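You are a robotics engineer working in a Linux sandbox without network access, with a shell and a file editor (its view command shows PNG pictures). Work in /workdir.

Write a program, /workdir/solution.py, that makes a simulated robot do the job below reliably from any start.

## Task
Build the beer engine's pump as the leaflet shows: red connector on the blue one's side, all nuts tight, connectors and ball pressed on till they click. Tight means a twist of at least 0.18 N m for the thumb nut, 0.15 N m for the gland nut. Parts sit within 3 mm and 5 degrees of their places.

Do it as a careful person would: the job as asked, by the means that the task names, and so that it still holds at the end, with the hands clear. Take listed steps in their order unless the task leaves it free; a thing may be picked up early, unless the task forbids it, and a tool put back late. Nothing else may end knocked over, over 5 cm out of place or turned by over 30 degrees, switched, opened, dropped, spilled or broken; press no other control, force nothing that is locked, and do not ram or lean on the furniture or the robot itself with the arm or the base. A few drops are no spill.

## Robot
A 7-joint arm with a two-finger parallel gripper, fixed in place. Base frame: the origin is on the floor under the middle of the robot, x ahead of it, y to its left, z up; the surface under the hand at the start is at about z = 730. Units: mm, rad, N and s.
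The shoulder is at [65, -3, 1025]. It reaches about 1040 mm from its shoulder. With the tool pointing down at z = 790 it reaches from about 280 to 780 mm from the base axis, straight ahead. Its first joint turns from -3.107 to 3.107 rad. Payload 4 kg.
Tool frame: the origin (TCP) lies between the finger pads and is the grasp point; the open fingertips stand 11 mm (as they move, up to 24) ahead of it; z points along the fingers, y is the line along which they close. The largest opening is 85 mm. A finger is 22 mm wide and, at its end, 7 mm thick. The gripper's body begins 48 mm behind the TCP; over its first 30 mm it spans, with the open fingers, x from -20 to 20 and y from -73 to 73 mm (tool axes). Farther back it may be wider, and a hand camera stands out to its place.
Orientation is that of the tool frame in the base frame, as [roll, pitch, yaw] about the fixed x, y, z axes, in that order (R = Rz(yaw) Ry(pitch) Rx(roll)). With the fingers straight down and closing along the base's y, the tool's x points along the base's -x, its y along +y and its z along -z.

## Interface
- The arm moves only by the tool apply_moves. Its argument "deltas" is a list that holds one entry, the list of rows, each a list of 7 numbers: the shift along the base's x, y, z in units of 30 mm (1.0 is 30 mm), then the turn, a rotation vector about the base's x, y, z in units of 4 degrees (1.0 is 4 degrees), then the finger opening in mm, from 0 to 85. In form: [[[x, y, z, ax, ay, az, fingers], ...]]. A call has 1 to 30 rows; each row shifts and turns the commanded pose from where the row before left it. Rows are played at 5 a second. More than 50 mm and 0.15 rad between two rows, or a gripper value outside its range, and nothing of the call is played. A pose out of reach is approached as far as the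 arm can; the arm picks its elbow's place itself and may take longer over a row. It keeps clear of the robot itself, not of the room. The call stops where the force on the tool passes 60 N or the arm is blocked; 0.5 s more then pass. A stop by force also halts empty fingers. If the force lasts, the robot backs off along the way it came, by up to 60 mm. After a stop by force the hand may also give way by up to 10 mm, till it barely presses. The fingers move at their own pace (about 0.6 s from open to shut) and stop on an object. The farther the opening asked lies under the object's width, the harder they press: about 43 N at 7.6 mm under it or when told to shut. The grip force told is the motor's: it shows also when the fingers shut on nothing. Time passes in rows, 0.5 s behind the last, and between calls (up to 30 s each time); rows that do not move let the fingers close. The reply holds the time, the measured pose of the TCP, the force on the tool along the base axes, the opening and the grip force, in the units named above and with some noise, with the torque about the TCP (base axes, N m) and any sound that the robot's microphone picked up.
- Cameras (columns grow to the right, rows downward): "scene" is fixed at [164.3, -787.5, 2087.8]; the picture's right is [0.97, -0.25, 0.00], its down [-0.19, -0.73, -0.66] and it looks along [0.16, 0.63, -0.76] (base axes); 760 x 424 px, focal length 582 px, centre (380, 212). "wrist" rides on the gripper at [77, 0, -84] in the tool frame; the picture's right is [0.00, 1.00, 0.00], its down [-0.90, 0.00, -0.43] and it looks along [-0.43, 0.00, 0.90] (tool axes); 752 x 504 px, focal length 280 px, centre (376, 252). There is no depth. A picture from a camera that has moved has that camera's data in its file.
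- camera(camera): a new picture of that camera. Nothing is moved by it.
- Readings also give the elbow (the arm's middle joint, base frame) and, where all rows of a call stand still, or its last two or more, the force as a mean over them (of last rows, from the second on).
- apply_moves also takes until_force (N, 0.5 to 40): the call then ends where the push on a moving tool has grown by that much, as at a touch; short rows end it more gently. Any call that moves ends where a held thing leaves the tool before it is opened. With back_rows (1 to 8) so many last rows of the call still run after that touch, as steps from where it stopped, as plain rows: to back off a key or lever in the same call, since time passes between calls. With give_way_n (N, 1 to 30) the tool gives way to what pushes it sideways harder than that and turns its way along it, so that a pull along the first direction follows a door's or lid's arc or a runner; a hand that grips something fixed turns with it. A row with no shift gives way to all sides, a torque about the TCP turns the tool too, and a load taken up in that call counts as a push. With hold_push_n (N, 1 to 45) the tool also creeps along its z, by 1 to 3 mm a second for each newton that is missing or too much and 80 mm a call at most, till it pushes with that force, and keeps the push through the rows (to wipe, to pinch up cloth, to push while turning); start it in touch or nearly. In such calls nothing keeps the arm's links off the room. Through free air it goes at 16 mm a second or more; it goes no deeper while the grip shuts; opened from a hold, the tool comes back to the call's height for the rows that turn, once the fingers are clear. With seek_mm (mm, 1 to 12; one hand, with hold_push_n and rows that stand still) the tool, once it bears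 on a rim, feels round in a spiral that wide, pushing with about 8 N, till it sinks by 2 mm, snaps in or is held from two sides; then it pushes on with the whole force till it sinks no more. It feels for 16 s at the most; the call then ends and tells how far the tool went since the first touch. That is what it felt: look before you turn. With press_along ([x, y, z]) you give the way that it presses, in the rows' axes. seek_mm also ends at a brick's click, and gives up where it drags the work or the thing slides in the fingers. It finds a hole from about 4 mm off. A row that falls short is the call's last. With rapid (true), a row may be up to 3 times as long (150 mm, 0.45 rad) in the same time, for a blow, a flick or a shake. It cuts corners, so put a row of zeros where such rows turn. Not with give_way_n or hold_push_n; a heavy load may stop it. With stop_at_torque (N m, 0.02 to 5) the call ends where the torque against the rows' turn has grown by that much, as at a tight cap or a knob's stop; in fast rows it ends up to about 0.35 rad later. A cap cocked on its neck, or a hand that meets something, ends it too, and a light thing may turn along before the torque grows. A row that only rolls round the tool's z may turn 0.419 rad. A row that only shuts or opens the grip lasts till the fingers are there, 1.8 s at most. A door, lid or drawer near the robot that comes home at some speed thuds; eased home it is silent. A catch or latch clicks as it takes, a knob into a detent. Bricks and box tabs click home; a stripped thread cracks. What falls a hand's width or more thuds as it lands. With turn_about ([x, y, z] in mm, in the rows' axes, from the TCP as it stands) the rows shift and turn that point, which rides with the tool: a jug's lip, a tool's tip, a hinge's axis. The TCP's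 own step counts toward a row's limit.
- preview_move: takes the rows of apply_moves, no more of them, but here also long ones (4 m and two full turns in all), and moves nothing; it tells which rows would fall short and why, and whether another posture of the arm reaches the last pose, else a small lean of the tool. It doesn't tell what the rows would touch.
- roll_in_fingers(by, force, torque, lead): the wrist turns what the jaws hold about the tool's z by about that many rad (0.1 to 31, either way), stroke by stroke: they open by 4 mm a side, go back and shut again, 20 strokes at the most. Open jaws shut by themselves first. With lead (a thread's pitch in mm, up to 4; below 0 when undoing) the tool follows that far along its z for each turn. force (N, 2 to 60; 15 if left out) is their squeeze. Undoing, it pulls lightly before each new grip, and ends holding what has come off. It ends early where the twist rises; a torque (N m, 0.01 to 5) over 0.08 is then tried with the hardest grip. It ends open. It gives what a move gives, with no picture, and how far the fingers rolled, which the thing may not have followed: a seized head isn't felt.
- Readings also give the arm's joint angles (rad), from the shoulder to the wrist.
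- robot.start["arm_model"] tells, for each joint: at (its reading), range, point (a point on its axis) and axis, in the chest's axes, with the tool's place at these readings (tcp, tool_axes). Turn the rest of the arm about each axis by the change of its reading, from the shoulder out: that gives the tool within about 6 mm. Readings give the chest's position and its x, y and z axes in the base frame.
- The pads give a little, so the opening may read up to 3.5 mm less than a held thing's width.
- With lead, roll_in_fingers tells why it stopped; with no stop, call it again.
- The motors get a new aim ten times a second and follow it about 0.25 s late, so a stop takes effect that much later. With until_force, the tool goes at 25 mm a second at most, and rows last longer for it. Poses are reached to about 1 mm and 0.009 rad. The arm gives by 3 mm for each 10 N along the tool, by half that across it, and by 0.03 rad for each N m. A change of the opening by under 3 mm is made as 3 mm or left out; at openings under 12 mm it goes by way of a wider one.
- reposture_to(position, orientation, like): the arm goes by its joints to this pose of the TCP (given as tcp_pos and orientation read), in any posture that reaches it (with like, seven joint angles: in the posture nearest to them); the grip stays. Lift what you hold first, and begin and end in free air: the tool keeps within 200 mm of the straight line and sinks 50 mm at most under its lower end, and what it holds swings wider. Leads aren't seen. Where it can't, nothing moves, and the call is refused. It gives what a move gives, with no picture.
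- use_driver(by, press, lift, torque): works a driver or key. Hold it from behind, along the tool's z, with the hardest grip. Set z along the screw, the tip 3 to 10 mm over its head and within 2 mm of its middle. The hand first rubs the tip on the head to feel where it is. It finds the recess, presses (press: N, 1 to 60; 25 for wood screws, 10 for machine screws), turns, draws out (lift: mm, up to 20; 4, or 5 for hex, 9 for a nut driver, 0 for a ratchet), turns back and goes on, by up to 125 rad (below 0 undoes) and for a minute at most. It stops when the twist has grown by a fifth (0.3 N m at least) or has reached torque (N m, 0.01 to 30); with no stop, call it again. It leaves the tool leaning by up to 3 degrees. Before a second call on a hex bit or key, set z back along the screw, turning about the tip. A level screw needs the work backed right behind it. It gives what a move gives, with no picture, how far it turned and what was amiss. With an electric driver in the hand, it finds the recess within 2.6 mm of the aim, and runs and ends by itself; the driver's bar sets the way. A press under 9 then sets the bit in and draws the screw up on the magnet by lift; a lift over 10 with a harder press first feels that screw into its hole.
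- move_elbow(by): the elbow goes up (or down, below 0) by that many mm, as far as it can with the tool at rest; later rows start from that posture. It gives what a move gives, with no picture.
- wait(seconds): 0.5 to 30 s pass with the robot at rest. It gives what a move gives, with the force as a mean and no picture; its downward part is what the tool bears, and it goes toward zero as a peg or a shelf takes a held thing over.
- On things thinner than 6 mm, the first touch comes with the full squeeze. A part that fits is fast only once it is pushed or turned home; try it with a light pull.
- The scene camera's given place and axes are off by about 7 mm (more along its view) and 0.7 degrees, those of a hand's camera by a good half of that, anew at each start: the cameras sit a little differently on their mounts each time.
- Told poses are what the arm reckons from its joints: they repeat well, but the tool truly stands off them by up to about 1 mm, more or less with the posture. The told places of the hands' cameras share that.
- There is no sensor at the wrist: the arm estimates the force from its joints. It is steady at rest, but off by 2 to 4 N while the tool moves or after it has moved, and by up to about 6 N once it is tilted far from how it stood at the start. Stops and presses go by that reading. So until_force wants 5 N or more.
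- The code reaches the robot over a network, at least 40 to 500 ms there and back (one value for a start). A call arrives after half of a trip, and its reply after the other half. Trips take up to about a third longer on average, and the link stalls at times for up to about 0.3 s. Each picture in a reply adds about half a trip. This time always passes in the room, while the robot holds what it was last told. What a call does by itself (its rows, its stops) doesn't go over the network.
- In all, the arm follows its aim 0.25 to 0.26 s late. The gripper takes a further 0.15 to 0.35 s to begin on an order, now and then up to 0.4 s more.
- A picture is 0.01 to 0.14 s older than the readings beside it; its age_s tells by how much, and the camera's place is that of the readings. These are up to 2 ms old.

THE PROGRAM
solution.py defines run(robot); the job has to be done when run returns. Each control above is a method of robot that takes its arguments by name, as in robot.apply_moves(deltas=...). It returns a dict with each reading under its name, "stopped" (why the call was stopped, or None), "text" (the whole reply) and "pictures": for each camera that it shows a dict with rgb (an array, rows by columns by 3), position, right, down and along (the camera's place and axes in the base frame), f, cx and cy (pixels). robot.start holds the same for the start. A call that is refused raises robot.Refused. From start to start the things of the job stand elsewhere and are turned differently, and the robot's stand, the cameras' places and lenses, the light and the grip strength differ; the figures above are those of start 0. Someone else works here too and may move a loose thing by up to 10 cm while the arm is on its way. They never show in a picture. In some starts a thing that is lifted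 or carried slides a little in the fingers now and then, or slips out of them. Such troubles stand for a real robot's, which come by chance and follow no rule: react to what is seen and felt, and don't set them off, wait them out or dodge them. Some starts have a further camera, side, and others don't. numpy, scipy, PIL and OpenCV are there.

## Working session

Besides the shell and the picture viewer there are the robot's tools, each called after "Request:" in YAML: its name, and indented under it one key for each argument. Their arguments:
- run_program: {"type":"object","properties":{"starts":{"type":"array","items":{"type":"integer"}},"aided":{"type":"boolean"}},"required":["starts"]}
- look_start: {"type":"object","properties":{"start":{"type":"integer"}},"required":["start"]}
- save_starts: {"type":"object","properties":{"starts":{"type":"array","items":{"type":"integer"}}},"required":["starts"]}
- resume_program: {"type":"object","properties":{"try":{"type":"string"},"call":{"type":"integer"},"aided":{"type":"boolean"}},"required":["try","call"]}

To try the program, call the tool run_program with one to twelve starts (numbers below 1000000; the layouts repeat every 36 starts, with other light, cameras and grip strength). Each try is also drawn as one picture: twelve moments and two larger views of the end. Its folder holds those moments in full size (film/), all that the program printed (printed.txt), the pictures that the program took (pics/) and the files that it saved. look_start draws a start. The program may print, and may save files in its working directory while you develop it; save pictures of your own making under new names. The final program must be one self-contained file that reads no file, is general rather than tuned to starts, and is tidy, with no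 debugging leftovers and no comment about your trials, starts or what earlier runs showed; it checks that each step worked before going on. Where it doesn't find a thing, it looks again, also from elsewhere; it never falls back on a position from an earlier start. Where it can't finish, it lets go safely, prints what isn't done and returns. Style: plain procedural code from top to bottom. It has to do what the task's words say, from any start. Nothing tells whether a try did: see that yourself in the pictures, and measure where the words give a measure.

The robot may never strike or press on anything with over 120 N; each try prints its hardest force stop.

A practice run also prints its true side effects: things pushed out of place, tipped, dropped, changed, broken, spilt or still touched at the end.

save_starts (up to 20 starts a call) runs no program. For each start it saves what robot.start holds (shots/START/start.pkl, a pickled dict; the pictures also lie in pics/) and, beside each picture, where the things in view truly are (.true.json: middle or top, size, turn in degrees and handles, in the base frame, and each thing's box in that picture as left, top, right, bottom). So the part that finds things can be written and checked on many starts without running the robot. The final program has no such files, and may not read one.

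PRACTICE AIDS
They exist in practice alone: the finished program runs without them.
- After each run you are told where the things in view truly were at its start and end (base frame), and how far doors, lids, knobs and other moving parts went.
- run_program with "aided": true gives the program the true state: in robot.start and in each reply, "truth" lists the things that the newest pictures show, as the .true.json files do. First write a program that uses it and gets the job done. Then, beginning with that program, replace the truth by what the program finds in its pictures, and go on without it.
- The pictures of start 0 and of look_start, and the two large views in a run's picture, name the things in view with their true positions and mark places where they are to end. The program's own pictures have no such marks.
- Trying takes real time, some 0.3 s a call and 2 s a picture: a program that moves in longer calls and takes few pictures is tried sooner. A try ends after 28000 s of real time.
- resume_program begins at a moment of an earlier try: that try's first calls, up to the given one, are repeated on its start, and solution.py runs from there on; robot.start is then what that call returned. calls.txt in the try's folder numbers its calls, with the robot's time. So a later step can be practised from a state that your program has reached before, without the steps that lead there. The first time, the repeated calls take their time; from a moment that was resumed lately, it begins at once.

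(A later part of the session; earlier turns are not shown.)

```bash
# The leaflet's steps: the part, its spot on the pump, the height at which its bottom meets the pump,
# and the height at which it ends.
STEPS = [("foot valve", (0, 0), 41, 26), ("bottom seal", (0, 0), 42, 26), ("barrel", (0, 0), 54, 34),
         ("piston", (0, 0), 130, 41), ("flap valve", (0, 0), 201, 63), ("top seal", (0, 0), 130, 123),
         ("top block", (0, 0), 201, 123.5)]
STEPS += [(f"thumb nut {n + 1}", STUDS[corner], 156, 144) for n, corner in enumerate((0, 2, 1, 3))]
STEPS += [("gland seal", (0, 0), 201, 158), ("gland nut", (0, 0), 201, 150), ("blue connector", INLET, 38, 26),
          ("red connector", OUTLET, 156, 144), ("ball", (0, 0), 201, 188)]
ROD_END = [rod(5, 125, 146.3), rod(3.5, 146.3, 157.5)]
TWIST = 0.3


def screens(but=None):
    """The placed shapes that may hide something of the pump."""
    parts = pump_parts() + ([(kind_of(arm["held"]), *held_pose())] if arm["held"] else [])
    return [(SHAPES[kind], p, R) for kind, p, R in parts if kind not in ("base", but)]


def refit_pump(views, slack=4.0):
    """Fits the base anew to these views. Gives how far it has shifted, or None where it does not show."""
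    p, R, share = fit(SHAPES["base"], pump["p"], pump["R"], views, [slack, slack, 0, 0, 0, slack / 100], screens())
    if share < 0.4:
        return None
    moved = np.linalg.norm(p - pump["p"]) + 60 * np.linalg.norm(R - pump["R"])
    pump["p"], pump["R"] = p, R
    return moved


def inspect(height):
    """Looks at the pump from two sides and takes its place from that; searches for it if it has been moved."""
    for distance in (190, 330, 420):
        a, grip = bearing(pump["p"]), None if arm["held"] else 60
        pump["views"] = look_from([viewpoint(on_pump(0, 0, height), distance, a + swing, 0, 0.33)
                                   for swing in sorted((-0.9, 0.9), key=lambda s: abs(wrap(a + s - yaw_of(arm["R"]))))], grip)
        if refit_pump(pump["views"]) is not None:
            return
        shifts = cells([0, 0], 120, 3, -TABLE).reshape(-1, 3)
        turned = [about_z(a) @ pump["R"] for a in np.arange(-0.6, 0.61, 0.1)]
        scores = np.array([agreement(pump["views"], SHAPES["base"], pump["p"], R, shifts, screens()) for R in turned])
        i, j = np.unravel_index(scores.argmax(), scores.shape)
        before = pump["p"], pump["R"]
        pump["p"], pump["R"] = pump["p"] + shifts[j], turned[i]
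        if refit_pump(pump["views"]) is not None:
            return
        pump["p"], pump["R"] = before
    raise Trouble("the pump is not to be seen")


def survey():
    """Finds the bench, the base and the parts, and trims the camera's mount on the base."""
    rise(max(1090 - arm["p"][2], 1))
    change_posture(polar(-0.45, 420, 1090), hand_axes(-0.45, 0.3))
    ring = [-0.45, 0, 0.45, 0.9, 1.35]
    views = look_from([(polar(a, 400, 1040), hand_axes(a, 0.5)) for a in ring]
                      + [(polar(a, 580, 1045), hand_axes(a, 0.65)) for a in ring[::-1]], 85)
    learn_bench(views)
    map_room(views)
    p, R, sure = search("base", views, [520, 200], 550)
    if sure < 0.36:
        views += sweep()
        p, R, sure = search("base", views, [520, 200], 550)
        if sure < 0.36:
            raise Trouble("the pump's base is not to be found")
    pump["p"], pump["R"] = p, R
    poses = [viewpoint(p + UP * 40, distance, bearing(p) + swing, lean) for swing, lean, distance in (
        (-2.6, 0, 380), (-1.57, 0, 300), (-0.7, 0.5, 370), (0, 0, 300), (0.7, 0.5, 330), (1.57, 0, 300), (2.6, 0, 320))]
    close = look_from([(np.array([*q[:2], max(q[2], TABLE + 215)]), Q) for q, Q in poses], 85)
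    for tries_left in (1, 0):
        trim = arm["trim"]
        p, R, share = fit(SHAPES["base"], p, R, close, [10, 10, 0, 0, 0, 0.1], reaches=(8, 6, 4, 3, 2, 1.5, 1.2, 1), trim=True)
        if share > 0.55:
            break
        if not tries_left:
            raise Trouble("the pump's base does not keep its place")
        arm["trim"] = trim
        inspect(40)
        close = look_from([(q + pump["p"] - p, Q) for q, Q in poses], 85)
        p, R = pump["p"], pump["R"]
    pump["p"], pump["R"], pump["views"] = p, R, close
    views = [aim_camera(view, arm["trim"]) for view in views + close]
    map_room(views)
    names = sorted((step[0] for step in STEPS), key=lambda name: name in ("barrel", "ball"))
    for more_views in (list, sweep):
        if len(things) < len(names):
            views, layers = views + more_views(), {}
            for name in (name for name in names if name not in things):
                p, R, sure = search(name, views, [520, 200], 700, layers)
                if sure_enough(kind_of(name), sure):
                    things[name] = p, R


def within_reach(p, R):
    """Whether the hand can work on a pump that stands so."""
    a, tab = bearing(p), np.arctan2(R[1, 0], R[0, 0]) - np.pi / 2
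    poses = [(p + UP * 310, hand_axes(a))] + [(p + R @ [*stud, 222], hand_axes(a)) for stud in STUDS]
    blue = any(reachable(p + R @ [*INLET, 115], hand_axes(tab + off, -0.15)) for off in (0, 0.3, -0.3))
    return blue and all(reachable(*pose) for pose in poses)


def draw_base_nearer():
    """Where the base stands too far off, slides it nearer by as little as will do."""
    for _ in range(3):
        p, R = pump["p"], pump["R"]
        if within_reach(p, R):
            return
        choices = []
        for far, off, spin in np.ndindex(15, 7, 5):
            q, Q = p - (far + 1) * 10 * heading(bearing(p) + (off - 3) * 0.25), about_z((spin - 2) * 0.15) @ R
            if within_reach(q + 5 * heading(bearing(q)), Q):
                swept = [columns_of("base", (p + q) / 2, R)[0], columns_of("base", q, Q)[0]]
                rim_points = outline(SHAPES["base"][:1], UP * 999, 8)[0] @ Q.T + q
                blocking = [name for name, pose in things.items() if gap_to(
                    outline(SHAPES[kind_of(name)], pose[1][2] * 999 + 1, 8)[0] @ pose[1].T * [1, 1, 0] + pose[0] * [1, 1, 0]
                    + UP * TABLE, swept) < 14]
                if gap_to(rim_points, room["columns"]) > 10:
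                    choices.append((10 * far + 8 * abs(spin - 2) + 12 * len(blocking), q, Q, blocking))
        _, q, Q, blocking = min(choices, key=lambda one: one[0])
        room["kept free"] = columns_of("base", q, Q)
        for name in blocking:
            move_aside(name)
        room["kept free"] = []
        things["base"] = p, R
        gripped = take("base", lambda: any_grasp("base"))
        p, R = things.pop("base")
        if not gripped:
            raise Trouble("the hand cannot get at the base")
        arm["held"] = None
        move(*hand_for(q, Q), step=4)
        pump["p"], pump["R"] = held_pose()
        let_go(arm["opening"], 150)
        inspect(40)


# ---------------------------------------------------------------- fitting a part

def fitting_poses(kind, t, A, point, spins=None):
    """Tool poses that set a part, held with its bottom at t and the axes A, upright on a point of the pump."""
    if kind == "top block":
        axes = [pump["R"]]
    else:
        axes = [about_z(yaw) @ pump["R"] @ levelled(A) for yaw in ROUND]
    opening = GRIPS[kind][3] + (8 if kind in ("bottom seal", "top seal") else 12)
    return [(point - B @ A.T @ t, B @ A.T, opening) for B in axes]


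def best_fitting(kind, t, A, spot, entry, seat):
    """The tool's pose at the part's deepest point, with the hand turned clear of the pump."""
    point = on_pump(*spot, 158 if kind == "flap valve" else seat)
    tips = point[2] + GRIPS[kind][0]
    columns = [one for one in obstacles() if np.hypot(one[0] - point[0], one[1] - point[1]) > 5 or one[4]
               or one[2] > tips + 12 and kind == "top seal"]
    headroom = max(entry, 201 * (kind == "top seal")) + 25 - (point[2] - TABLE)
    return best_pose(fitting_poses(kind, t, A, point), columns, headroom, -0.5)


def take_to_fit(name, spot, entry, seat):
    """Takes a part with the least lean that lets the hand fit it."""
    kind = kind_of(name)
    leans = {"top seal": (0.45, 0.5, 0.4, 0.55, 0.6), "blue connector": (-0.15, -0.2, -0.1, 0)}.get(kind, (0, 0.15, 0.3))
    if kind == "top block":
        return take_standing(name, 0, suits=lambda both: best_fitting(
            kind, standing_hold(kind, 0), both[1][1].T @ both[0][1], spot, entry, seat))
    for lean in leans:
        if best_fitting(kind, standing_hold(kind, lean), hand_axes(0, lean).T, spot, entry, seat):
            return take_standing(name, lean)
    raise Trouble("the hand has no room at the pump")


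def sight(kind, spot, views):
    """Where the pictures show the thing that this part goes on or into, in the pump's own x and y."""
    if kind in ("piston", "top seal"):
        owner, shape, offset = "barrel", SHAPES["barrel"], (0, 0)
    elif kind == "red connector":
        owner, shape, offset = "top block", [NIPPLE], OUTLET
    elif kind == "thumb nut":
        owner, shape, offset = "base", [rod(2.5, 144, 154.8, *spot)], spot
    elif kind == "blue connector":
        owner, shape, offset = "base", [rod(4.6, 24.6, 36, *spot)], spot
    elif "piston" in pump["fitted"]:
        owner, shape, offset = "piston", ROD_END, (0, 0)
    else:
        owner, shape, offset = "base", [rod(20.2, 24.6, 38.4), rim(9.1, 38.4)], (0, 0)
    before = on_pump(*pump["fitted"].get(owner, (0, 0, 0)))
    p, _, share = fit(shape, before, pump["R"], views, [1.5, 1.5, 0, 0, 0, 0], screens(owner))
    place = ((p if share > 0.3 else before) - pump["p"]) @ pump["R"]
    if owner != "base":
        pump["fitted"][owner] = place
    return place[:2] + offset


def height_held():
    return held_pose()[0][2] - TABLE


def hold_at(xy, height, step=12.0):
    """Sets the held part upright over a spot of the pump, its bottom at this height."""
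    A = held_pose()[1]
    A = pump["R"] if arm["held"] == "top block" else turn(np.cross(A[:, 2], UP)) @ A
    p, R = hand_for(on_pump(*xy, height), A)
    if move(p, R, step=step, until_force=10):
        return False
    settle(p, R, arm["hold"][0])
    return True


def lower(height, force=7, step=3.0):
    """Lowers the held part till its bottom is at this height or it meets something."""
    shift(UP * (height - height_held()), step=step, until_force=force)
    return height_held()


def bring(name, spot, entry, seat):
    """Carries the held part over its spot and measures both. Gives the spot as it is seen."""
    kind = kind_of(name)
    for _ in range(3):
        pose = best_fitting(kind, *arm["hold"], spot, entry, seat)
        if pose is None:
            raise Trouble("the hand has no room at the pump")
        over = max(entry + 25, 165 if entry < 60 and spot == (0, 0) else 0, 215 * (kind == "top seal"))
        travel(drawn_in(pose[0], pose[1], TABLE + over - (pose[1] @ arm["hold"][0])[2]), pose[1])
        view = look()
        check_hold(view)
        before = pump["p"], pump["R"]
        moved = refit_pump([view])
        pump["p"], pump["R"] = before
        if kind == "top block" or moved is not None and moved < 4:
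            break
        inspect(entry)
    views = pump["views"] + [view]
    xy = sight(kind, spot, views)
    if over > entry + 25:
        hold_at(xy, entry + 22, 20)
        views.append(look())
        check_hold(views[-1])
        xy = sight(kind, spot, views)
    return xy


def feel_in(xy, start, aim, enough, force=7):
    """Lowers the held part from start toward aim; where it stops above enough, tries again a little to each side."""
    for n in range(14):
        off = min(0.8 * np.ceil(n / 6), 2.0) * heading(n * 1.1)[:2]
        if hold_at(xy + off, start) and lower(aim, force) < enough:
            return xy + off
        stuck = height_held()
        shift(UP * 4, step=4)
        start = min(start, stuck + 3)
        if n % 3 == 0:
            check_hold(look())
    raise Trouble("it does not go on")


def screw_tight(lead):
    """Turns the nut between the fingers till its twist has risen."""
    for _ in range(5):
        reply = note(arm["robot"].roll_in_fingers(by=31, force=15, torque=TWIST, lead=lead), True)
        arm["grip"] = min(arm["width"], 85.0)
        if "twist" in reply["text"]:
            return
    raise Trouble("it does not get tight")


def press(forces):
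    """Presses down, harder each time, till a click is heard."""
    for force in forces:
        play([(arm["aim p"], arm["aim R"])] * 6, hold_push_n=force, press_along=[0, 0, -1])
        if "heard" in arm["reply"]["text"]:
            return True
    return False


def seated(name, xy, seat):
    """Looks where a fitted part has come to rest, and notes that. Tells whether it sits right."""
    kind = kind_of(name)
    pump["fitted"][name] = np.array([*xy, seat])
    inspect(min(seat + max(one[2] - TABLE for one in columns_of(kind, UP * TABLE, np.eye(3))), 170))
    p, R, share = fit(SHAPES[kind], on_pump(*xy, seat), pump["R"], pump["views"], [2, 2, 4, 0.08, 0.08, 0.02], screens(kind))
    place = (p - pump["p"]) @ pump["R"]
    if share > 0.3:
        pump["fitted"][name] = np.array([*place[:2], seat])
    return True


def fit_part(name, spot, entry, seat):
    kind = kind_of(name)
    take_to_fit(name, spot, entry, seat)
    xy = bring(name, spot, entry, seat)
    opening = min(GRIPS[kind][3] + (8 if kind in ("bottom seal", "top seal") else 12), 85)
    if kind == "flap valve":
        feel_in(xy, entry + 3, 160, 163, 6)
    elif kind == "top block":
        feel_in(xy, entry + 3, 153, 156, 8)
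        xy = feel_in(np.zeros(2), 153, seat - 4, seat + 8, 10)
    elif kind in ("thumb nut", "gland nut"):
        xy = feel_in(xy, entry + 3, seat, seat + 9, 6)
        screw_tight(1.0 if kind == "thumb nut" else 1.5)
        opening = arm["grip"]
    elif kind in LYING:
        xy = feel_in(xy, entry + 3, seat, entry - 3.5, 8)
        if not press((18, 25, 30)):
            raise Trouble("it did not click")
        shift(UP * np.clip(0.25 * arm["force"][2], 0, 9))
    else:
        xy = feel_in(xy, entry + 3, seat - 3, seat + 3)
    del things[name]
    let_go(opening, 25)
    seated(name, xy, seat)


def make_safe():
    """After a mishap: gets the hand clear and sets down what it holds."""
    rise(30)
    if arm["held"]:
        set_down(as_held)


def run(robot):
    arm.update(robot=robot, held=None, grip=85.0, trim=np.zeros(6))
    pump["fitted"] = {}
    room.update({"columns": [], "kept free": []})
    note(robot.start, True)
    survey()
    draw_base_nearer()
    for step in STEPS:
        for attempt in range(3):
            try:
                fit_part(*step)
                break
            except Trouble as trouble:
                print(f"{step[0]}: {trouble}")
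                make_safe()
        else:
            break
    rise(100)
E
cat > dev/t1.py <<'E'
from vt import *
TR=pickle.load(open('dev/tr016.pkl','rb'))
for d in sorted(glob.glob('runs/016_*')):
    L=runlog(d); T=dict(alltruth(L)); p0,R0=truepose(T['base']); arm['trim']=np.zeros(6)
    B=[V(e) for e in L if e['tag']=='base']; t=time.time()
    p,R,s=fit(SHAPES['base'],p0,R0,B,[10,10,0,0,0,.1],reaches=(8,6,4,3,2,1.5,1.2,1),trim=True)
    print(d,len(B),arm['trim']-TR[d],p-p0,'%.2f %.2f'%(np.degrees(wrap(np.arctan2(R[1,0],R[0,0])-np.arctan2(R0[1,0],R0[0,0]))),s),'%.1fs'%(time.time()-t))
E
python dev/t1.py
```

```text
runs/016_start38 7 [ 0.05 -0.06 -0.02 -0.06  0.   -0.21] [ 0.43 -0.54  0.  ] -0.02 0.82 0.4s
runs/016_start40 7 [-0.05  0.04  0.06  0.05 -0.05  0.43] [0.64 0.27 0.  ] 0.56 0.83 0.4s
runs/016_start41 7 [ 0.02 -0.02  0.   -0.02 -0.08  0.25] [-2.55 -0.07  0.  ] 0.28 0.77 0.4s
runs/016_start45 7 [ 0.17 -0.12 -0.53 -0.26  0.11 -1.14] [-0.24 -0.17  0.  ] 0.43 0.86 0.4s
runs/016_start47 7 [ 0.02 -0.13  0.01 -0.11  0.09 -0.48] [-1.69 -1.18  0.  ] -0.19 0.85 0.4s
runs/016_start52 7 [ 0.19 -0.08  0.03 -0.06 -0.49  1.38] [-1.61  1.56  0.  ] 0.65 0.82 0.5s
runs/016_start58 7 [ 0.25 -0.13  0.17 -0.07 -0.06 -0.79] [0.4  0.72 0.  ] 0.65 0.85 0.4s
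runs/016_start60 7 [ 0.06 -0.39  0.22 -0.28 -0.06  0.01] [-0.35  0.52  0.  ] -0.02 0.77 0.4s
runs/016_start61 7 [ 0.   -0.07 -0.01 -0.06 -0.   -0.  ] [-0.46  1.77  0.  ] 0.65 0.76 0.4s
runs/016_start65 7 [ 0.02 -0.05 -0.01 -0.04  0.02 -0.18] [0.26 0.74 0.  ] -0.19 0.84 0.4s
runs/016_start67 7 [-0.09  0.47  0.25  0.47  0.02  0.25] [0.53 0.68 0.  ] 0.23 0.88 0.4s
runs/016_start71 7 [-0.    0.12 -0.04  0.11  0.29 -1.29] [-0.57  0.42  0.  ] -0.07 0.86 0.4s
```

```bash
cd /workdir; ls; wc -l src/*; cat src/a_motion.py
```

```text
dev
pics
runs
shots
solution.py
src
start0
tab.py
  302 src/a_motion.py
   76 src/b_shapes.py
  200 src/c_vision.py
  165 src/d_search.py
  359 src/e_handling.py
  337 src/f_steps.py
 1439 total
"""Builds the beer engine's pump in the order of the leaflet."""
import cv2
import numpy as np
from scipy.optimize import least_squares
from scipy.spatial.transform import Rotation

# Lengths are in mm and angles in rad. Heights named "z" are in the base frame,
# all other heights count from the table top or from a part's own bottom.
TABLE = 730.0
UP = np.array([0.0, 0.0, 1.0])
SHOULDER = np.array([60.0, 0.0, 1024.75])
UPPER_ARM, FOREARM, HAND = 420.8, 314.3, 309.5
FULL_STRETCH = 726.0

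arm = {}      # the robot, its last reply, its measured and its commanded pose
things = {}   # the pose of each loose part
pump = {}     # where the pump stands and what is fitted to it
room = {}     # the bench's colour and outline, the leaflet and the carton


class Trouble(Exception):
    """A step did not come out as it should."""


# ---------------------------------------------------------------- geometry

def wrap(a):
    return (a + np.pi) % (2 * np.pi) - np.pi


def heading(a):
    return np.array([np.cos(a), np.sin(a), 0.0])


def turn(vector):
    return Rotation.from_rotvec(vector).as_matrix()


def about_z(a):
    c, s = np.cos(a), np.sin(a)
    return np.array([[c, -s, 0], [s, c, 0], [0, 0, 1.0]])


def bearing(p):
    return np.arctan2(p[1] - SHOULDER[1], p[0] - SHOULDER[0])


def distance_out(p):
    return np.hypot(p[0] - SHOULDER[0], p[1] - SHOULDER[1])


def polar(a, r, z):
    return np.array([SHOULDER[0] + r * np.cos(a), SHOULDER[1] + r * np.sin(a), z])


def hand_axes(yaw, lean=0.0):
    """Fingers down, camera toward yaw; a lean above 0 points the fingers that way too."""
    c, s = np.cos(lean), np.sin(lean)
    return about_z(yaw) @ np.array([[c, 0, s], [0, -1.0, 0], [s, 0, -c]])


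def yaw_of(R):
    return np.arctan2(R[0, 1], -R[1, 1])


def joints_for(p, R):
    """The joint angles of a pose with the elbow up, and how far the wrist is from the shoulder."""
    w = np.asarray(p) - R[:, 2] * HAND - SHOULDER
    d = np.linalg.norm(w)
    elbow = np.arccos(np.clip((d * d - UPPER_ARM ** 2 - FOREARM ** 2) / (2 * UPPER_ARM * FOREARM), -1, 1))
    first = np.arctan2(w[1], w[0])
    second = np.arctan2(np.hypot(w[0], w[1]), w[2]) - np.arctan2(
        FOREARM * np.sin(elbow), UPPER_ARM + FOREARM * np.cos(elbow))
    M = (about_z(first) @ turn([0, second + elbow, 0])).T @ R @ np.diag([-1.0, -1, 1])
    fifth, seventh = -np.arctan2(M[1, 2], M[0, 2]), -np.arctan2(M[2, 1], -M[2, 0])
    sixth = np.arccos(np.clip(M[2, 2], -1, 1))
    if abs(fifth) > np.pi / 2:
        fifth, sixth, seventh = wrap(fifth + np.pi), -sixth, wrap(seventh + np.pi)
    return np.array([first, second, 0, elbow, fifth, sixth, seventh]), d


def reachable(p, R):
    q, d = joints_for(p, R)
    wrist = np.asarray(p) - R[:, 2] * HAND
    return 265 < d < FULL_STRETCH and distance_out(wrist) > 120 and all(abs(q[4:]) < [1.3, 1.98, 2.85])


def finger_reach(opening):
    """How far the fingertips stand ahead of the TCP."""
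    return np.sqrt(57.5 ** 2 - (opening / 2 - 5.7) ** 2) - 33.2


# ---------------------------------------------------------------- keeping the hand clear

def hand_points(opening):
    """Points on the skin of the hand, in the tool frame."""
    key = ("hand", round(opening))
    if key not in arm:
        t, h = finger_reach(opening), opening / 2
        boxes = [(-20, 20, -45, 45, -106, -48, 6), (-38, 38, -40, 40, -300, -103, 13),
                 (-56, -29, -19, 19, -122, -83, 7), (37, 101, -18, 18, -130, -83, 7),
                 (0, 79, -47, 47, -168, -141, 10)]
        for x, y0, y1, z0, z1, gap in ((11, h, h + 8, t - 38, t, 4), (11, h, h + 15, t - 40, t - 6, 4),
                                       (20, min(h, 12), h + 34, t - 62, t - 38, 5),
                                       (8, 20, max(h + 34, 64) + 2, -96, t - 55, 6)):
            boxes += [(-x, x, y0, y1, z0, z1, gap), (-x, x, -y1, -y0, z0, z1, gap)]
        skin = []
        for box in boxes:
            low, high = np.array(box[0:6:2], float), np.array(box[1:6:2], float)
            axes = [np.linspace(a, b, int((b - a) / box[6]) + 2) for a, b in zip(low, high)]
            grid = np.stack(np.meshgrid(*axes), -1).reshape(-1, 3)
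            skin.append(grid[((grid == low) | (grid == high))[:, :2].any(1) | (grid[:, 2] == high[2])])
        arm[key] = np.vstack(skin).astype(np.float32)
    return arm[key]


def column(p, top, radius=0.0, half=(0.0, 0.0), yaw=0.0):
    """An obstacle that fills everything from the table up to the height top."""
    return [p[0], p[1], TABLE + top, radius, half[0], half[1], yaw]


def gap_to(points, columns, least=40.0):
    """The least distance between points and columns, up to least."""
    low, high = points.min(0), points.max(0)
    for x, y, top, radius, hx, hy, yaw in columns:
        span = radius + np.hypot(hx, hy) + least
        if top + least < low[2] or not (low[0] - span < x < high[0] + span and low[1] - span < y < high[1] + span):
            continue
        near = points[points[:, 2] < top + least]
        if len(near):
            dx, dy, c, s = near[:, 0] - x, near[:, 1] - y, np.cos(yaw), np.sin(yaw)
            side = np.hypot(np.maximum(abs(dx * c + dy * s) - hx, 0), np.maximum(abs(dy * c - dx * s) - hy, 0)) - radius
            over = near[:, 2] - top
            least = min(least, float((np.hypot(np.maximum(side, 0), np.maximum(over, 0))
                                      + np.minimum(np.maximum(side, over), 0)).min()))
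    return least


def hand_gap(p, R, opening, columns):
    """How clear the hand is at this pose and on its way straight down to it."""
    skin = hand_points(opening)
    points = skin @ R.T + p
    return min(gap_to(points, columns), points[skin[:, 2] < -20, 2].min() - TABLE)


# ---------------------------------------------------------------- moving

def note(reply, follow=False):
    """Keeps a reply; after a stop the commanded pose is the measured one again."""
    arm["reply"] = reply
    arm["p"] = np.array(reply["tcp_pos"], float)
    arm["R"] = Rotation.from_euler("xyz", reply["orientation"]).as_matrix()
    arm["width"] = reply["gripper_width"]
    arm["force"] = np.array(reply["wrist_force"], float)
    if follow or reply.get("stopped"):
        arm["aim p"], arm["aim R"] = arm["p"], arm["R"]
    return reply


def play(poses, grip=None, **options):
    """Sends the tool through these poses, one row each."""
    if grip is not None:
        arm["grip"] = float(grip)
    while poses:
        batch, poses, rows = poses[:30], poses[30:], []
        for p, R in batch:
            spin = Rotation.from_matrix(R @ arm["aim R"].T).as_rotvec()
            rows.append([float(v) for v in (*(p - arm["aim p"]) / 30, *np.degrees(spin) / 4, arm["grip"])])
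            arm["aim p"], arm["aim R"] = p, R
        stop = note(arm["robot"].apply_moves(deltas=[rows], **options), "hold_push_n" in options)["stopped"]
        if stop and "left the tool" in stop and arm["held"]:
            check_hold(look())
            if "hold_push_n" not in options:
                done = np.argmin([np.linalg.norm(p - arm["p"]) + 200 * np.linalg.norm(R - arm["R"]) for p, R in batch])
                poses = between(arm["p"], arm["R"], *batch[done]) + batch[done + 1:] + poses
        elif stop:
            return stop
    return None


def between(p0, R0, p1, R1, step=40.0, swing=0.13):
    spin = Rotation.from_matrix(R1 @ R0.T).as_rotvec()
    n = int(max(np.linalg.norm(p1 - p0) / step, np.linalg.norm(spin) / swing)) + 1
    return [(p0 + (p1 - p0) * i / n, turn(spin * i / n) @ R0) for i in range(1, n + 1)]


def move(p, R=None, grip=None, step=40.0, **options):
    """A straight move."""
    R = arm["aim R"] if R is None else R
    return play(between(arm["aim p"], arm["aim R"], np.asarray(p, float), R, step), grip, **options)


def shift(by, step=20.0, **options):
    return move(arm["aim p"] + by, step=step, **options)


def set_grip(opening):
    return play([(arm["aim p"], arm["aim R"])], opening)


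def pause(seconds=0.5):
    return note(arm["robot"].wait(seconds=seconds))


def settle(p, R, point=np.zeros(3), within=0.3):
    """Trims the command till this point of the tool truly reads where the pose would put it."""
    for _ in range(4):
        miss = p + R @ point - arm["p"] - arm["R"] @ point
        twist = Rotation.from_matrix(R @ arm["R"].T).as_rotvec()
        if np.linalg.norm(miss * [1, 1, 0.4]) < within and np.linalg.norm(twist) < 0.004:
            break
        if np.linalg.norm(miss) > 6:
            raise Trouble("the hand did not reach its place")
        play([(arm["aim p"] + 0.8 * (p - arm["p"]), turn(0.8 * twist) @ arm["aim R"])])


def change_posture(p, R):
    """Goes by the joints to a pose high over the table, elbow up."""
    try:
        note(arm["robot"].reposture_to(position=[float(v) for v in p], like=[float(v) for v in joints_for(p, R)[0]],
                                       orientation=[float(v) for v in Rotation.from_matrix(R).as_euler("xyz")]), True)
    except arm["robot"].Refused:
        return False
    arm["aim p"], arm["aim R"] = np.array(p, float), R
    return np.linalg.norm(arm["p"] - p) < 5


def drawn_in(p, R, z):
    """The point at height z over p, or nearer to the robot where that is out of reach."""
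    q = np.array([p[0], p[1], z])
    wrist = q - R[:, 2] * HAND - SHOULDER
    over = np.hypot(wrist[0], wrist[1]) - np.sqrt(max((FULL_STRETCH - 0.1) ** 2 - wrist[2] ** 2, 1))
    return q - max(over, 0) * heading(np.arctan2(wrist[1], wrist[0]))


def swing_path(p0, R0, p1, R1):
    """Poses along an arc round the robot; the hand turns the way that its last joint allows."""
    q0, q1 = joints_for(arm["p"], arm["R"])[0], joints_for(p1, R1)[0]
    last = arm["reply"]["joint angles"]
    roll = last[6] + last[4] * np.cos(last[5])
    roll += wrap(q0[6] + q0[4] * np.cos(q0[5]) - roll)
    guess = q1[0] + q1[6] + q1[4] * np.cos(q1[5]) - q0[0] - roll
    total = guess + wrap(yaw_of(R1) - yaw_of(R0) - guess)
    rest = Rotation.from_matrix((about_z(total) @ R0).T @ R1).as_rotvec()
    a0, a1, r0, r1 = bearing(p0), bearing(p1), distance_out(p0), distance_out(p1)
    length = np.linalg.norm([(a1 - a0) * max(r0, r1), r1 - r0, p1[2] - p0[2]])
    n = int(max(length / 40, (abs(total) + np.linalg.norm(rest)) / 0.135)) + 1
    path = []
    for s in np.cumsum([0.5] + [1.0] * (n - 1) + [0.5]) / n:
        R = about_z(total * s) @ R0 @ turn(rest * s)
        p = polar(a0 + (a1 - a0) * s, r0 + (r1 - r0) * s, p0[2] + (p1[2] - p0[2]) * s)
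        path.append((drawn_in(p, R, p[2]), R))
    return path


def upright_path(p, R, z0, z1):
    """Poses straight over p from one height to another, as far as the arm reaches."""
    return [(drawn_in(p, R, z), R) for z in np.linspace(z0, z1, int(abs(z1 - z0) / 28) + 2)[1:]]


def rise(by):
    play(upright_path(arm["aim p"], arm["aim R"], arm["aim p"][2], arm["aim p"][2] + by))


def travel(p, R, grip=None):
    """Up, across at the lowest height that clears everything, and down to the pose."""
    if not reachable(p, R):
        raise Trouble("a pose is out of reach")
    skin = hand_points(min(max(arm["width"], arm["grip"] if grip is None else grip), 85))[::3]
    skin = np.vstack([skin, load_points()])
    columns = obstacles()
    for attempt in range(4):
        p0, R0 = arm["aim p"], arm["aim R"]
        least = TABLE + (40 if np.linalg.norm((p - p0)[:2]) > 120 else 10)
        for z in np.arange(min(p0[2], p[2]), TABLE + 470, 15.0):
            start, end = drawn_in(p0, R0, max(p0[2], z)), drawn_in(p, R, max(p[2], z))
            path = swing_path(start, R0, end, R)
            clouds = (skin @ Q.T + q for q, Q in path)
            if (all(265 < joints_for(*pose)[1] for pose in path)
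                    and all(cloud[:, 2].min() > least and gap_to(cloud, columns) > 18 for cloud in clouds)):
                break
        poses = upright_path(p0, R0, p0[2], start[2]) if start[2] > p0[2] + 0.1 else []
        for pose in path:
            poses += between(*(poses[-1] if poses else (p0, R0)), *pose, 49, 0.148)
        if attempt == 2:
            rise(max(TABLE + 330 + skin[:, 2].max() - p0[2], 1))
            end = drawn_in(p, R, max(p[2], arm["aim p"][2]))
            change_posture(end, R)
        else:
            stop = play(poses, grip)
            if stop and np.linalg.norm(arm["force"]) > 25:
                raise Trouble("the arm met something on its way")
        if np.linalg.norm(arm["p"] - end) < 3.5 and np.linalg.norm(arm["R"] - R) < 0.03:
            break
        arm["aim p"], arm["aim R"] = arm["p"], arm["R"]
    else:
        raise Trouble("the arm did not get to a pose")
    sag = SHOULDER[2] + UPPER_ARM * np.cos(joints_for(end, R)[0][1]) - arm["reply"]["elbow"][2]
    if sag > 25:
        note(arm["robot"].move_elbow(by=float(sag)))
    if end[2] > p[2] + 0.1 and play(upright_path(p, R, end[2], p[2])):
        raise Trouble("the hand was stopped on its way down")
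```

```bash
cd /workdir; cat src/b_shapes.py src/c_vision.py
```

```text
# ---------------------------------------------------------------- the shapes of the parts
# A shape is a list of pieces in the part's own frame: z along its axis, 0 at its bottom.

def rod(radius, low, high, x=0.0, y=0.0):
    return ("rod", radius, low, high, x, y)


def slab(x0, x1, y0, y1, low, high):
    return ("slab", x0, x1, y0, y1, low, high)


def rim(radius, height, x=0.0, y=0.0, facing=1):
    """A circle on a face that looks up (or down), such as the mouth of a hole."""
    return ("rim", radius, height, x, y, facing)


def globe(radius, height):
    return ("globe", radius, height)


STUDS = [(40, 40), (-40, 40), (-40, -40), (40, -40)]
INLET, OUTLET = (0, -76.5), (0, -39.5)
NIPPLE = rod(4.6, 20.2, 30.5, *OUTLET)
CONNECTOR = [rod(9.3, 0, 29.5), rod(6.4, 29.5, 39.6), rim(5.5, 0, facing=-1)]
SHAPES = {
    "base": [slab(-74.1, 74.1, -94.3, 59, 0, 6.6), slab(-51.7, 51.7, -51.7, 51.7, 6.6, 24.6),
             slab(-15.6, 15.6, -92, -51.7, 6.6, 24.6), rod(4.6, 24.6, 36, *INLET), rod(20.2, 24.6, 38.4), rim(9.1, 38.4)]
            + [rod(5.7, 24.6, 132.1, *s) for s in STUDS] + [rod(2.5, 132.1, 154.8, *s) for s in STUDS],
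    "foot valve": [rod(7.9, 1.5, 25.5)],
    "bottom seal": [rod(28.9, 0, 7.2), rim(22.2, 7.2)],
    "barrel": [("glass", 25.0, 0, 94.8, 0, 0), rim(22, 94.8)],
    "piston": [rod(21.4, 0, 20.6), rod(5, 20.6, 146.3), rod(3.5, 146.3, 157.5)],
    "flap valve": [rod(17.4, 0, 1.5), rod(10.8, 1.5, 10.6), rim(5.7, 10.6)],
    "top seal": [rod(29.5, 0, 8.9), rim(22.9, 8.9)],
    "top block": [slab(-52.1, 52.1, -52.1, 52.1, 7.7, 20.2), rod(11.9, 20.2, 33.9), rim(5.6, 33.9), NIPPLE]
                 + [rim(3.7, 20.2, *s) for s in STUDS],
    "thumb nut": [rod(12.6, 3, 14.8), rim(3.2, 14.8)],
    "gland seal": [rod(9.8, 0, 8.4), rim(5.5, 8.4)],
    "gland nut": [rod(16.7, 0, 20.2), rim(5.6, 20.2)],
    "ball": [rod(7.4, 0, 13.6), globe(10.4, 22.5)],
    "blue connector": CONNECTOR,
    "red connector": CONNECTOR,
}

# Colours against the bench top, as logarithms: red over green, blue over green and brightness,
# then how much each of the three varies.
WHITE = (0.09, 0, 0.6, 0.06, 0.09, 0.22)
COLOURS = {
    "bench": (0, 0, 0, 0.04, 0.045, 0.4), "carton": (0.45, -0.33, 0, 0.13, 0.13, 0.5),
    "paper": (0.11, -0.02, 0.45, 0.05, 0.07, 0.3), "base": WHITE, "piston": WHITE, "top block": WHITE,
    "foot valve": (0.22, -1.1, 0.1, 0.12, 0.3, 0.5), "bottom seal": (0.09, 0.01, -0.7, 0.06, 0.06, 0.3),
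    "barrel": (-0.07, 0.01, -0.2, 0.03, 0.04, 0.25), "flap valve": (-0.56, 0.22, 0, 0.2, 0.1, 0.5),
    "top seal": (-0.46, -0.42, -0.15, 0.16, 0.14, 0.5), "thumb nut": (0.26, -0.52, -0.1, 0.12, 0.26, 1.0),
    "gland seal": (0.58, -0.5, -0.1, 0.14, 0.2, 0.5), "gland nut": (0.09, 0.04, -0.55, 0.04, 0.05, 0.45),
    "ball": (0.1, -0.01, -0.15, 0.04, 0.05, 0.5), "blue connector": (-0.18, 0.68, -0.15, 0.17, 0.22, 0.5),
    "red connector": (1.0, -0.05, -0.25, 0.3, 0.14, 0.5),
}
# The ring on which a part shows its colour: inner and outer radius, height.
FACES = {
    "base": (12, 48, 24), "foot valve": (0, 6, 22), "bottom seal": (24, 27, 7), "barrel": (0, 20, 10),
    "piston": (7, 19, 20), "flap valve": (7, 15, 6), "top seal": (24.5, 28, 9), "top block": (15, 48, 20),
    "thumb nut": (5, 11, 14), "gland seal": (6.5, 9, 8), "gland nut": (7, 15, 20), "ball": (0, 7, 20),
    "blue connector": (0, 7, 16), "red connector": (0, 7, 16),
}
# How a part lies on its side: the tilt of its axis, and the height of its middle, and the middle's place on the axis.
LYING = {"ball": (1.45, 9.6, 16.5), "blue connector": (np.pi / 2, 9.3, 16), "red connector": (np.pi / 2, 9.3, 16)}
# How a standing part is taken: the fingertips' height over its bottom, the opening before, the opening asked,
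# the width that the jaws then read, and how far beside its axis they close.
GRIPS = {
    "base": (28, 58, 0, 41, 0), "foot valve": (18, 32, 0, 16, 0), "bottom seal": (2, 74, 54, 55, 0),
    "barrel": (65, 70, 0, 50.5, 0), "piston": (122, 34, 0, 10, 0), "flap valve": (4.5, 36, 17, 18, 0),
    "top seal": (2.5, 76, 55, 56, 0), "top block": (24, 44, 0, 24, 0), "thumb nut": (7.5, 44, 0, 25.5, 0),
    "gland seal": (2, 36, 17, 18, 0), "gland nut": (9, 52, 0, 34.5, 0), "ball": (15, 38, 0, 20.5, 0),
    "blue connector": (18, 38, 0, 18.5, 0), "red connector": (18, 38, 0, 18.5, 0),
}

# ---------------------------------------------------------------- pictures

def aim_camera(view, trim):
    """Sets a view's camera: the place that was told, trimmed by a shift and a turn."""
    view["eye"] = view["told eye"] + view["told axes"] @ trim[:3]
    view["axes"] = view["told axes"] @ turn(trim[3:] / 300)
    return view


def make_view(picture, p, R, opening):
    rgb = picture["rgb"].astype(np.float32)
    light = np.log(cv2.GaussianBlur(rgb, (0, 0), 0.8) + 15)
    gx, gy = cv2.Sobel(light, -1, 1, 0, scale=1 / 8), cv2.Sobel(light, -1, 0, 1, scale=1 / 8)
    grain = np.dstack([(gx * gx - gy * gy).sum(2), (2 * gx * gy).sum(2)])
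    power = np.linalg.norm(grain, axis=2)
    floor = 8 * np.median(power[:280]) + 1e-4
    u, _, vt = np.linalg.svd(np.c_[picture["right"], picture["down"], picture["along"]])
    view = {"light": light, "rgb": cv2.GaussianBlur(rgb, (0, 0), 0.6), "grain": grain / (power + floor)[..., None],
            "floor": np.sqrt(floor), "told eye": np.array(picture["position"], float), "told axes": u @ vt,
            "f": picture["f"], "centre": np.array([picture["cx"] - 0.5, picture["cy"] - 0.5]),
            "clear": np.zeros(rgb.shape[:2], np.float32)}
    aim_camera(view, arm["trim"])
    view["clear"][6:-6, 6:-6] = 1
    t, h = finger_reach(opening), opening / 2
    for x, y0, y1, z0, z1 in ((12.5, h - 1, h + 9, t - 38, t + 1.5), (12.5, h + 2, h + 17, t - 40, t - 4),
                              (22, h + 1, h + 30, t - 55, t - 33), (22, 5, h + 42, -80, t - 46), (22, 0, 45, -80, -46)):
        for side in (1, -1):
            corners = np.array([[a, side * b, c] for a in (x, -x) for b in (y0, y1) for c in (z0, z1)])
            cv2.fillConvexPoly(view["clear"], cv2.convexHull(project(view, corners @ R.T + p).astype(np.int32)), 0)
    return view


def look():
    picture = arm["robot"].camera(camera="wrist")["pictures"]["wrist"]
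    return make_view(picture, arm["p"], arm["R"], arm["width"])


def project(view, points):
    local = (points - view["eye"]) @ view["axes"]
    return view["centre"] + view["f"] * local[..., :2] / np.maximum(local[..., 2:], 0.01)


def read(image, pixels):
    """The image's values at these pixels."""
    flat = np.clip(pixels.reshape(-1, 2), -9999, 9999).astype(np.float32)
    padded = np.pad(flat, ((0, -len(flat) % 1024 or 1024), (0, 0))).reshape(-1, 1024, 2)
    values = cv2.remap(image, padded, None, cv2.INTER_LINEAR, borderMode=cv2.BORDER_REPLICATE)
    return values.reshape(-1, *image.shape[2:])[:len(flat)].reshape(*pixels.shape[:-1], *image.shape[2:])


def hidden(points, eye, shape, slack=0.25):
    """Which points the solid pieces of a shape hide from the eye, all in the shape's frame."""
    ray = eye - points
    ray[abs(ray) < 1e-6] = 1e-6
    out = np.zeros(len(points), bool)
    for what, *size in shape:
        if what == "slab":
            a, b = (np.array(size[0::2]) + slack - points) / ray, (np.array(size[1::2]) - slack - points) / ray
            enter, leave = np.minimum(a, b).max(1), np.maximum(a, b).min(1)
        elif what in ("rod", "globe"):
            n, middle = (2, size[3:]) if what == "rod" else (3, (0, 0, size[1]))
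            offset, d = points[:, :n] - middle, ray[:, :n]
            nearest = -(offset * d).sum(1) / (d * d).sum(1)
            spare = (size[0] - slack) ** 2 - ((offset + nearest[:, None] * d) ** 2).sum(1)
            half = np.sqrt(np.maximum(spare, 0) / (d * d).sum(1))
            enter, leave = nearest - half, nearest + half
            if what == "rod":
                a, b = (size[1] + slack - points[:, 2]) / ray[:, 2], (size[2] - slack - points[:, 2]) / ray[:, 2]
                enter, leave = np.maximum(enter, np.minimum(a, b)), np.minimum(leave, np.maximum(a, b))
        else:
            continue
        out |= np.maximum(enter, 0) < np.minimum(leave, 1)
    return out


def in_sight(view, points):
    """Which points lie in the picture and not under the fingers' outline."""
    return read(view["clear"], project(view, points)) > 0.5


def outline(shape, eye, gap):
    """Points about gap apart on the edges of a shape that the eye can see, and the edges' directions."""
    points, along = [], []

    def circle(middle, radius, axes=np.eye(3)):
        a = np.linspace(0, 2 * np.pi, max(8, int(2 * np.pi * radius / gap)), endpoint=False)
        points.append(middle + radius * np.c_[np.cos(a), np.sin(a), 0 * a] @ axes)
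        along.append(np.c_[-np.sin(a), np.cos(a), 0 * a] @ axes)

    def line(a, b):
        n = int(np.linalg.norm(b - a) / gap)
        points.append(a + (b - a) * (np.arange(n)[:, None] + 0.5) / max(n, 1))
        along.append(np.tile((b - a) / np.linalg.norm(b - a), (n, 1)))

    for what, *size in shape:
        if what == "slab":
            corners = np.array([[x, y, z] for x in size[0:2] for y in size[2:4] for z in size[4:6]], float)
            for i in range(8):
                for bit in (1, 2, 4):
                    if not i & bit:
                        line(corners[i], corners[i | bit])
        elif what == "rim":
            if (eye[2] - size[1]) * size[4] > 0.2 * np.linalg.norm(eye - [*size[2:4], size[1]]):
                circle(np.array([*size[2:4], size[1]]), size[0])
        elif what == "globe":
            middle = np.array([0, 0, size[1]])
            share = (size[0] / np.linalg.norm(eye - middle)) ** 2
            circle(middle + (eye - middle) * share, size[0] * np.sqrt(1 - share), np.linalg.svd([eye - middle])[2][[1, 2, 0]])
        else:
            radius, low, high, x, y = size
            circle(np.array([x, y, low]), radius)
            circle(np.array([x, y, high]), radius)
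            away = np.hypot(eye[0] - x, eye[1] - y)
            for side in (1, -1) if away > radius + 0.1 * abs(eye[2] - high) else ():
                edge = [x, y, 0] + radius * heading(np.arctan2(eye[1] - y, eye[0] - x) + side * np.arccos(radius / away))
                line(edge + UP * low, edge + UP * high)
    points, along = np.vstack(points), np.vstack(along)
    ray = (eye - points) / np.linalg.norm(eye - points, axis=1, keepdims=True)
    keep = ~hidden(points, eye, shape) & (abs((ray * along).sum(1)) < 0.97)
    return points[keep], along[keep]


def edges_in(view, shape, p, R, screens=(), gap=2.5):
    """The edge points of a placed shape that show in a view; screens are other placed shapes."""
    points, along = outline(shape, (view["eye"] - p) @ R, gap * np.linalg.norm(view["eye"] - p) / view["f"])
    placed = points @ R.T + p
    keep = in_sight(view, placed)
    for other, q, Q in screens:
        keep &= ~hidden((placed - q) @ Q, (view["eye"] - q) @ Q, other, -1.0)
    return points[keep], along[keep]


def across(view, points, along):
    """The pixels of edge points, and the unit vectors across the edges there."""
    pixels = project(view, points)
    step = project(view, points + 0.1 * along) - pixels
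    return pixels, step[..., ::-1] * [1, -1] / (np.linalg.norm(step, axis=-1, keepdims=True) + 1e-9)


def nearest_edges(view, pixels, normals, reach):
    """How far along each normal the picture's likeliest edge lies, and how plain it is (0 to 1)."""
    steps = np.arange(-2 * reach - 1.5, 2 * reach + 1.6, 0.5)
    lines = pixels[:, None] + steps[:, None] * normals[:, None]
    sideways = (normals[:, ::-1] * [1, -1])[:, None]
    colour = sum(read(view["rgb"], lines + s * sideways) for s in (-1.2, 0, 1.2)) / 3
    slope = np.linalg.norm(colour[:, 2:] - colour[:, :-2], axis=2)
    plain = slope / (colour[:, 1:-1].mean(2) + 15) / view["floor"]
    peak = (slope[:, 1:-1] >= slope[:, 2:]) & (slope[:, 1:-1] > slope[:, :-2])
    worth = peak * plain[:, 1:-1] / (plain[:, 1:-1] + 2) * np.exp(-0.5 * (steps[2:-2] / reach) ** 2)
    i, best = np.arange(len(pixels)), worth.argmax(1) + 1
    before, top, after = slope[i, best - 1], slope[i, best], slope[i, best + 1]
    offset = steps[best + 1] + 0.25 * np.clip((after - before) / (2 * top - before - after + 1e-6), -1, 1)
    return offset, peak.any(1) * plain[i, best] ** 2 / (plain[i, best] ** 2 + 1)


def fit(shape, p, R, views, slack, screens=(), reaches=(4, 2, 1.2, 1), trim=False):
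    """Moves a shape till its edges lie on those of the pictures.

    slack tells how far it may be off: along x, y, z (mm) and about them (rad); 0 holds it.
    With trim, the camera's mount is corrected as well.
    Gives the pose, and the share of the shape's edges that the pictures bear out."""
    slack = np.r_[slack, [8] * 3, [4] * 3] if trim else np.array(slack, float)
    free = np.flatnonzero(slack)
    x, share = np.zeros(len(free)), 0.0

    def placed(x):
        change = np.zeros(len(slack))
        change[free] = x * slack[free]
        for view in views if trim else ():
            aim_camera(view, arm["trim"] + change[6:])
        return p + change[:3], turn(change[3:6]) @ R, change[6:]

    def misses(x):
        q, Q, _ = placed(x)
        return np.concatenate([((project(view, points @ Q.T + q) - found) * normals).sum(1)
                               for view, points, normals, found, _ in matches])

    for reach in reaches:
        q, Q, _ = placed(x)
        matches = []
        for view in views:
            points, along = edges_in(view, shape, q, Q, screens)
            if len(points) > 5:
                pixels, normals = across(view, points @ Q.T + q, along @ Q.T)
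                offset, plain = nearest_edges(view, pixels, normals, reach)
                matches.append((view, points, normals, pixels + offset[:, None] * normals, plain))
        if not matches:
            return p, R, 0.0
        plain = np.concatenate([match[4] for match in matches])
        for _ in range(3):
            miss = misses(x)
            slopes = np.array([(misses(x + 1e-3 * e) - miss) / 1e-3 for e in np.eye(len(x))]).reshape(len(x), len(miss))
            weight = plain / (1 + (miss / (0.6 * reach)) ** 2) / (0.6 + reach) ** 2
            x = x - np.linalg.solve((slopes * weight) @ slopes.T + np.eye(len(x)), (slopes * weight) @ miss + x)
        share = float(np.mean(plain * np.exp(-0.5 * (misses(x) / 0.9) ** 2)))
    q, Q, change = placed(x)
    if trim:
        arm["trim"] = arm["trim"] + change
    return q, Q, share
```

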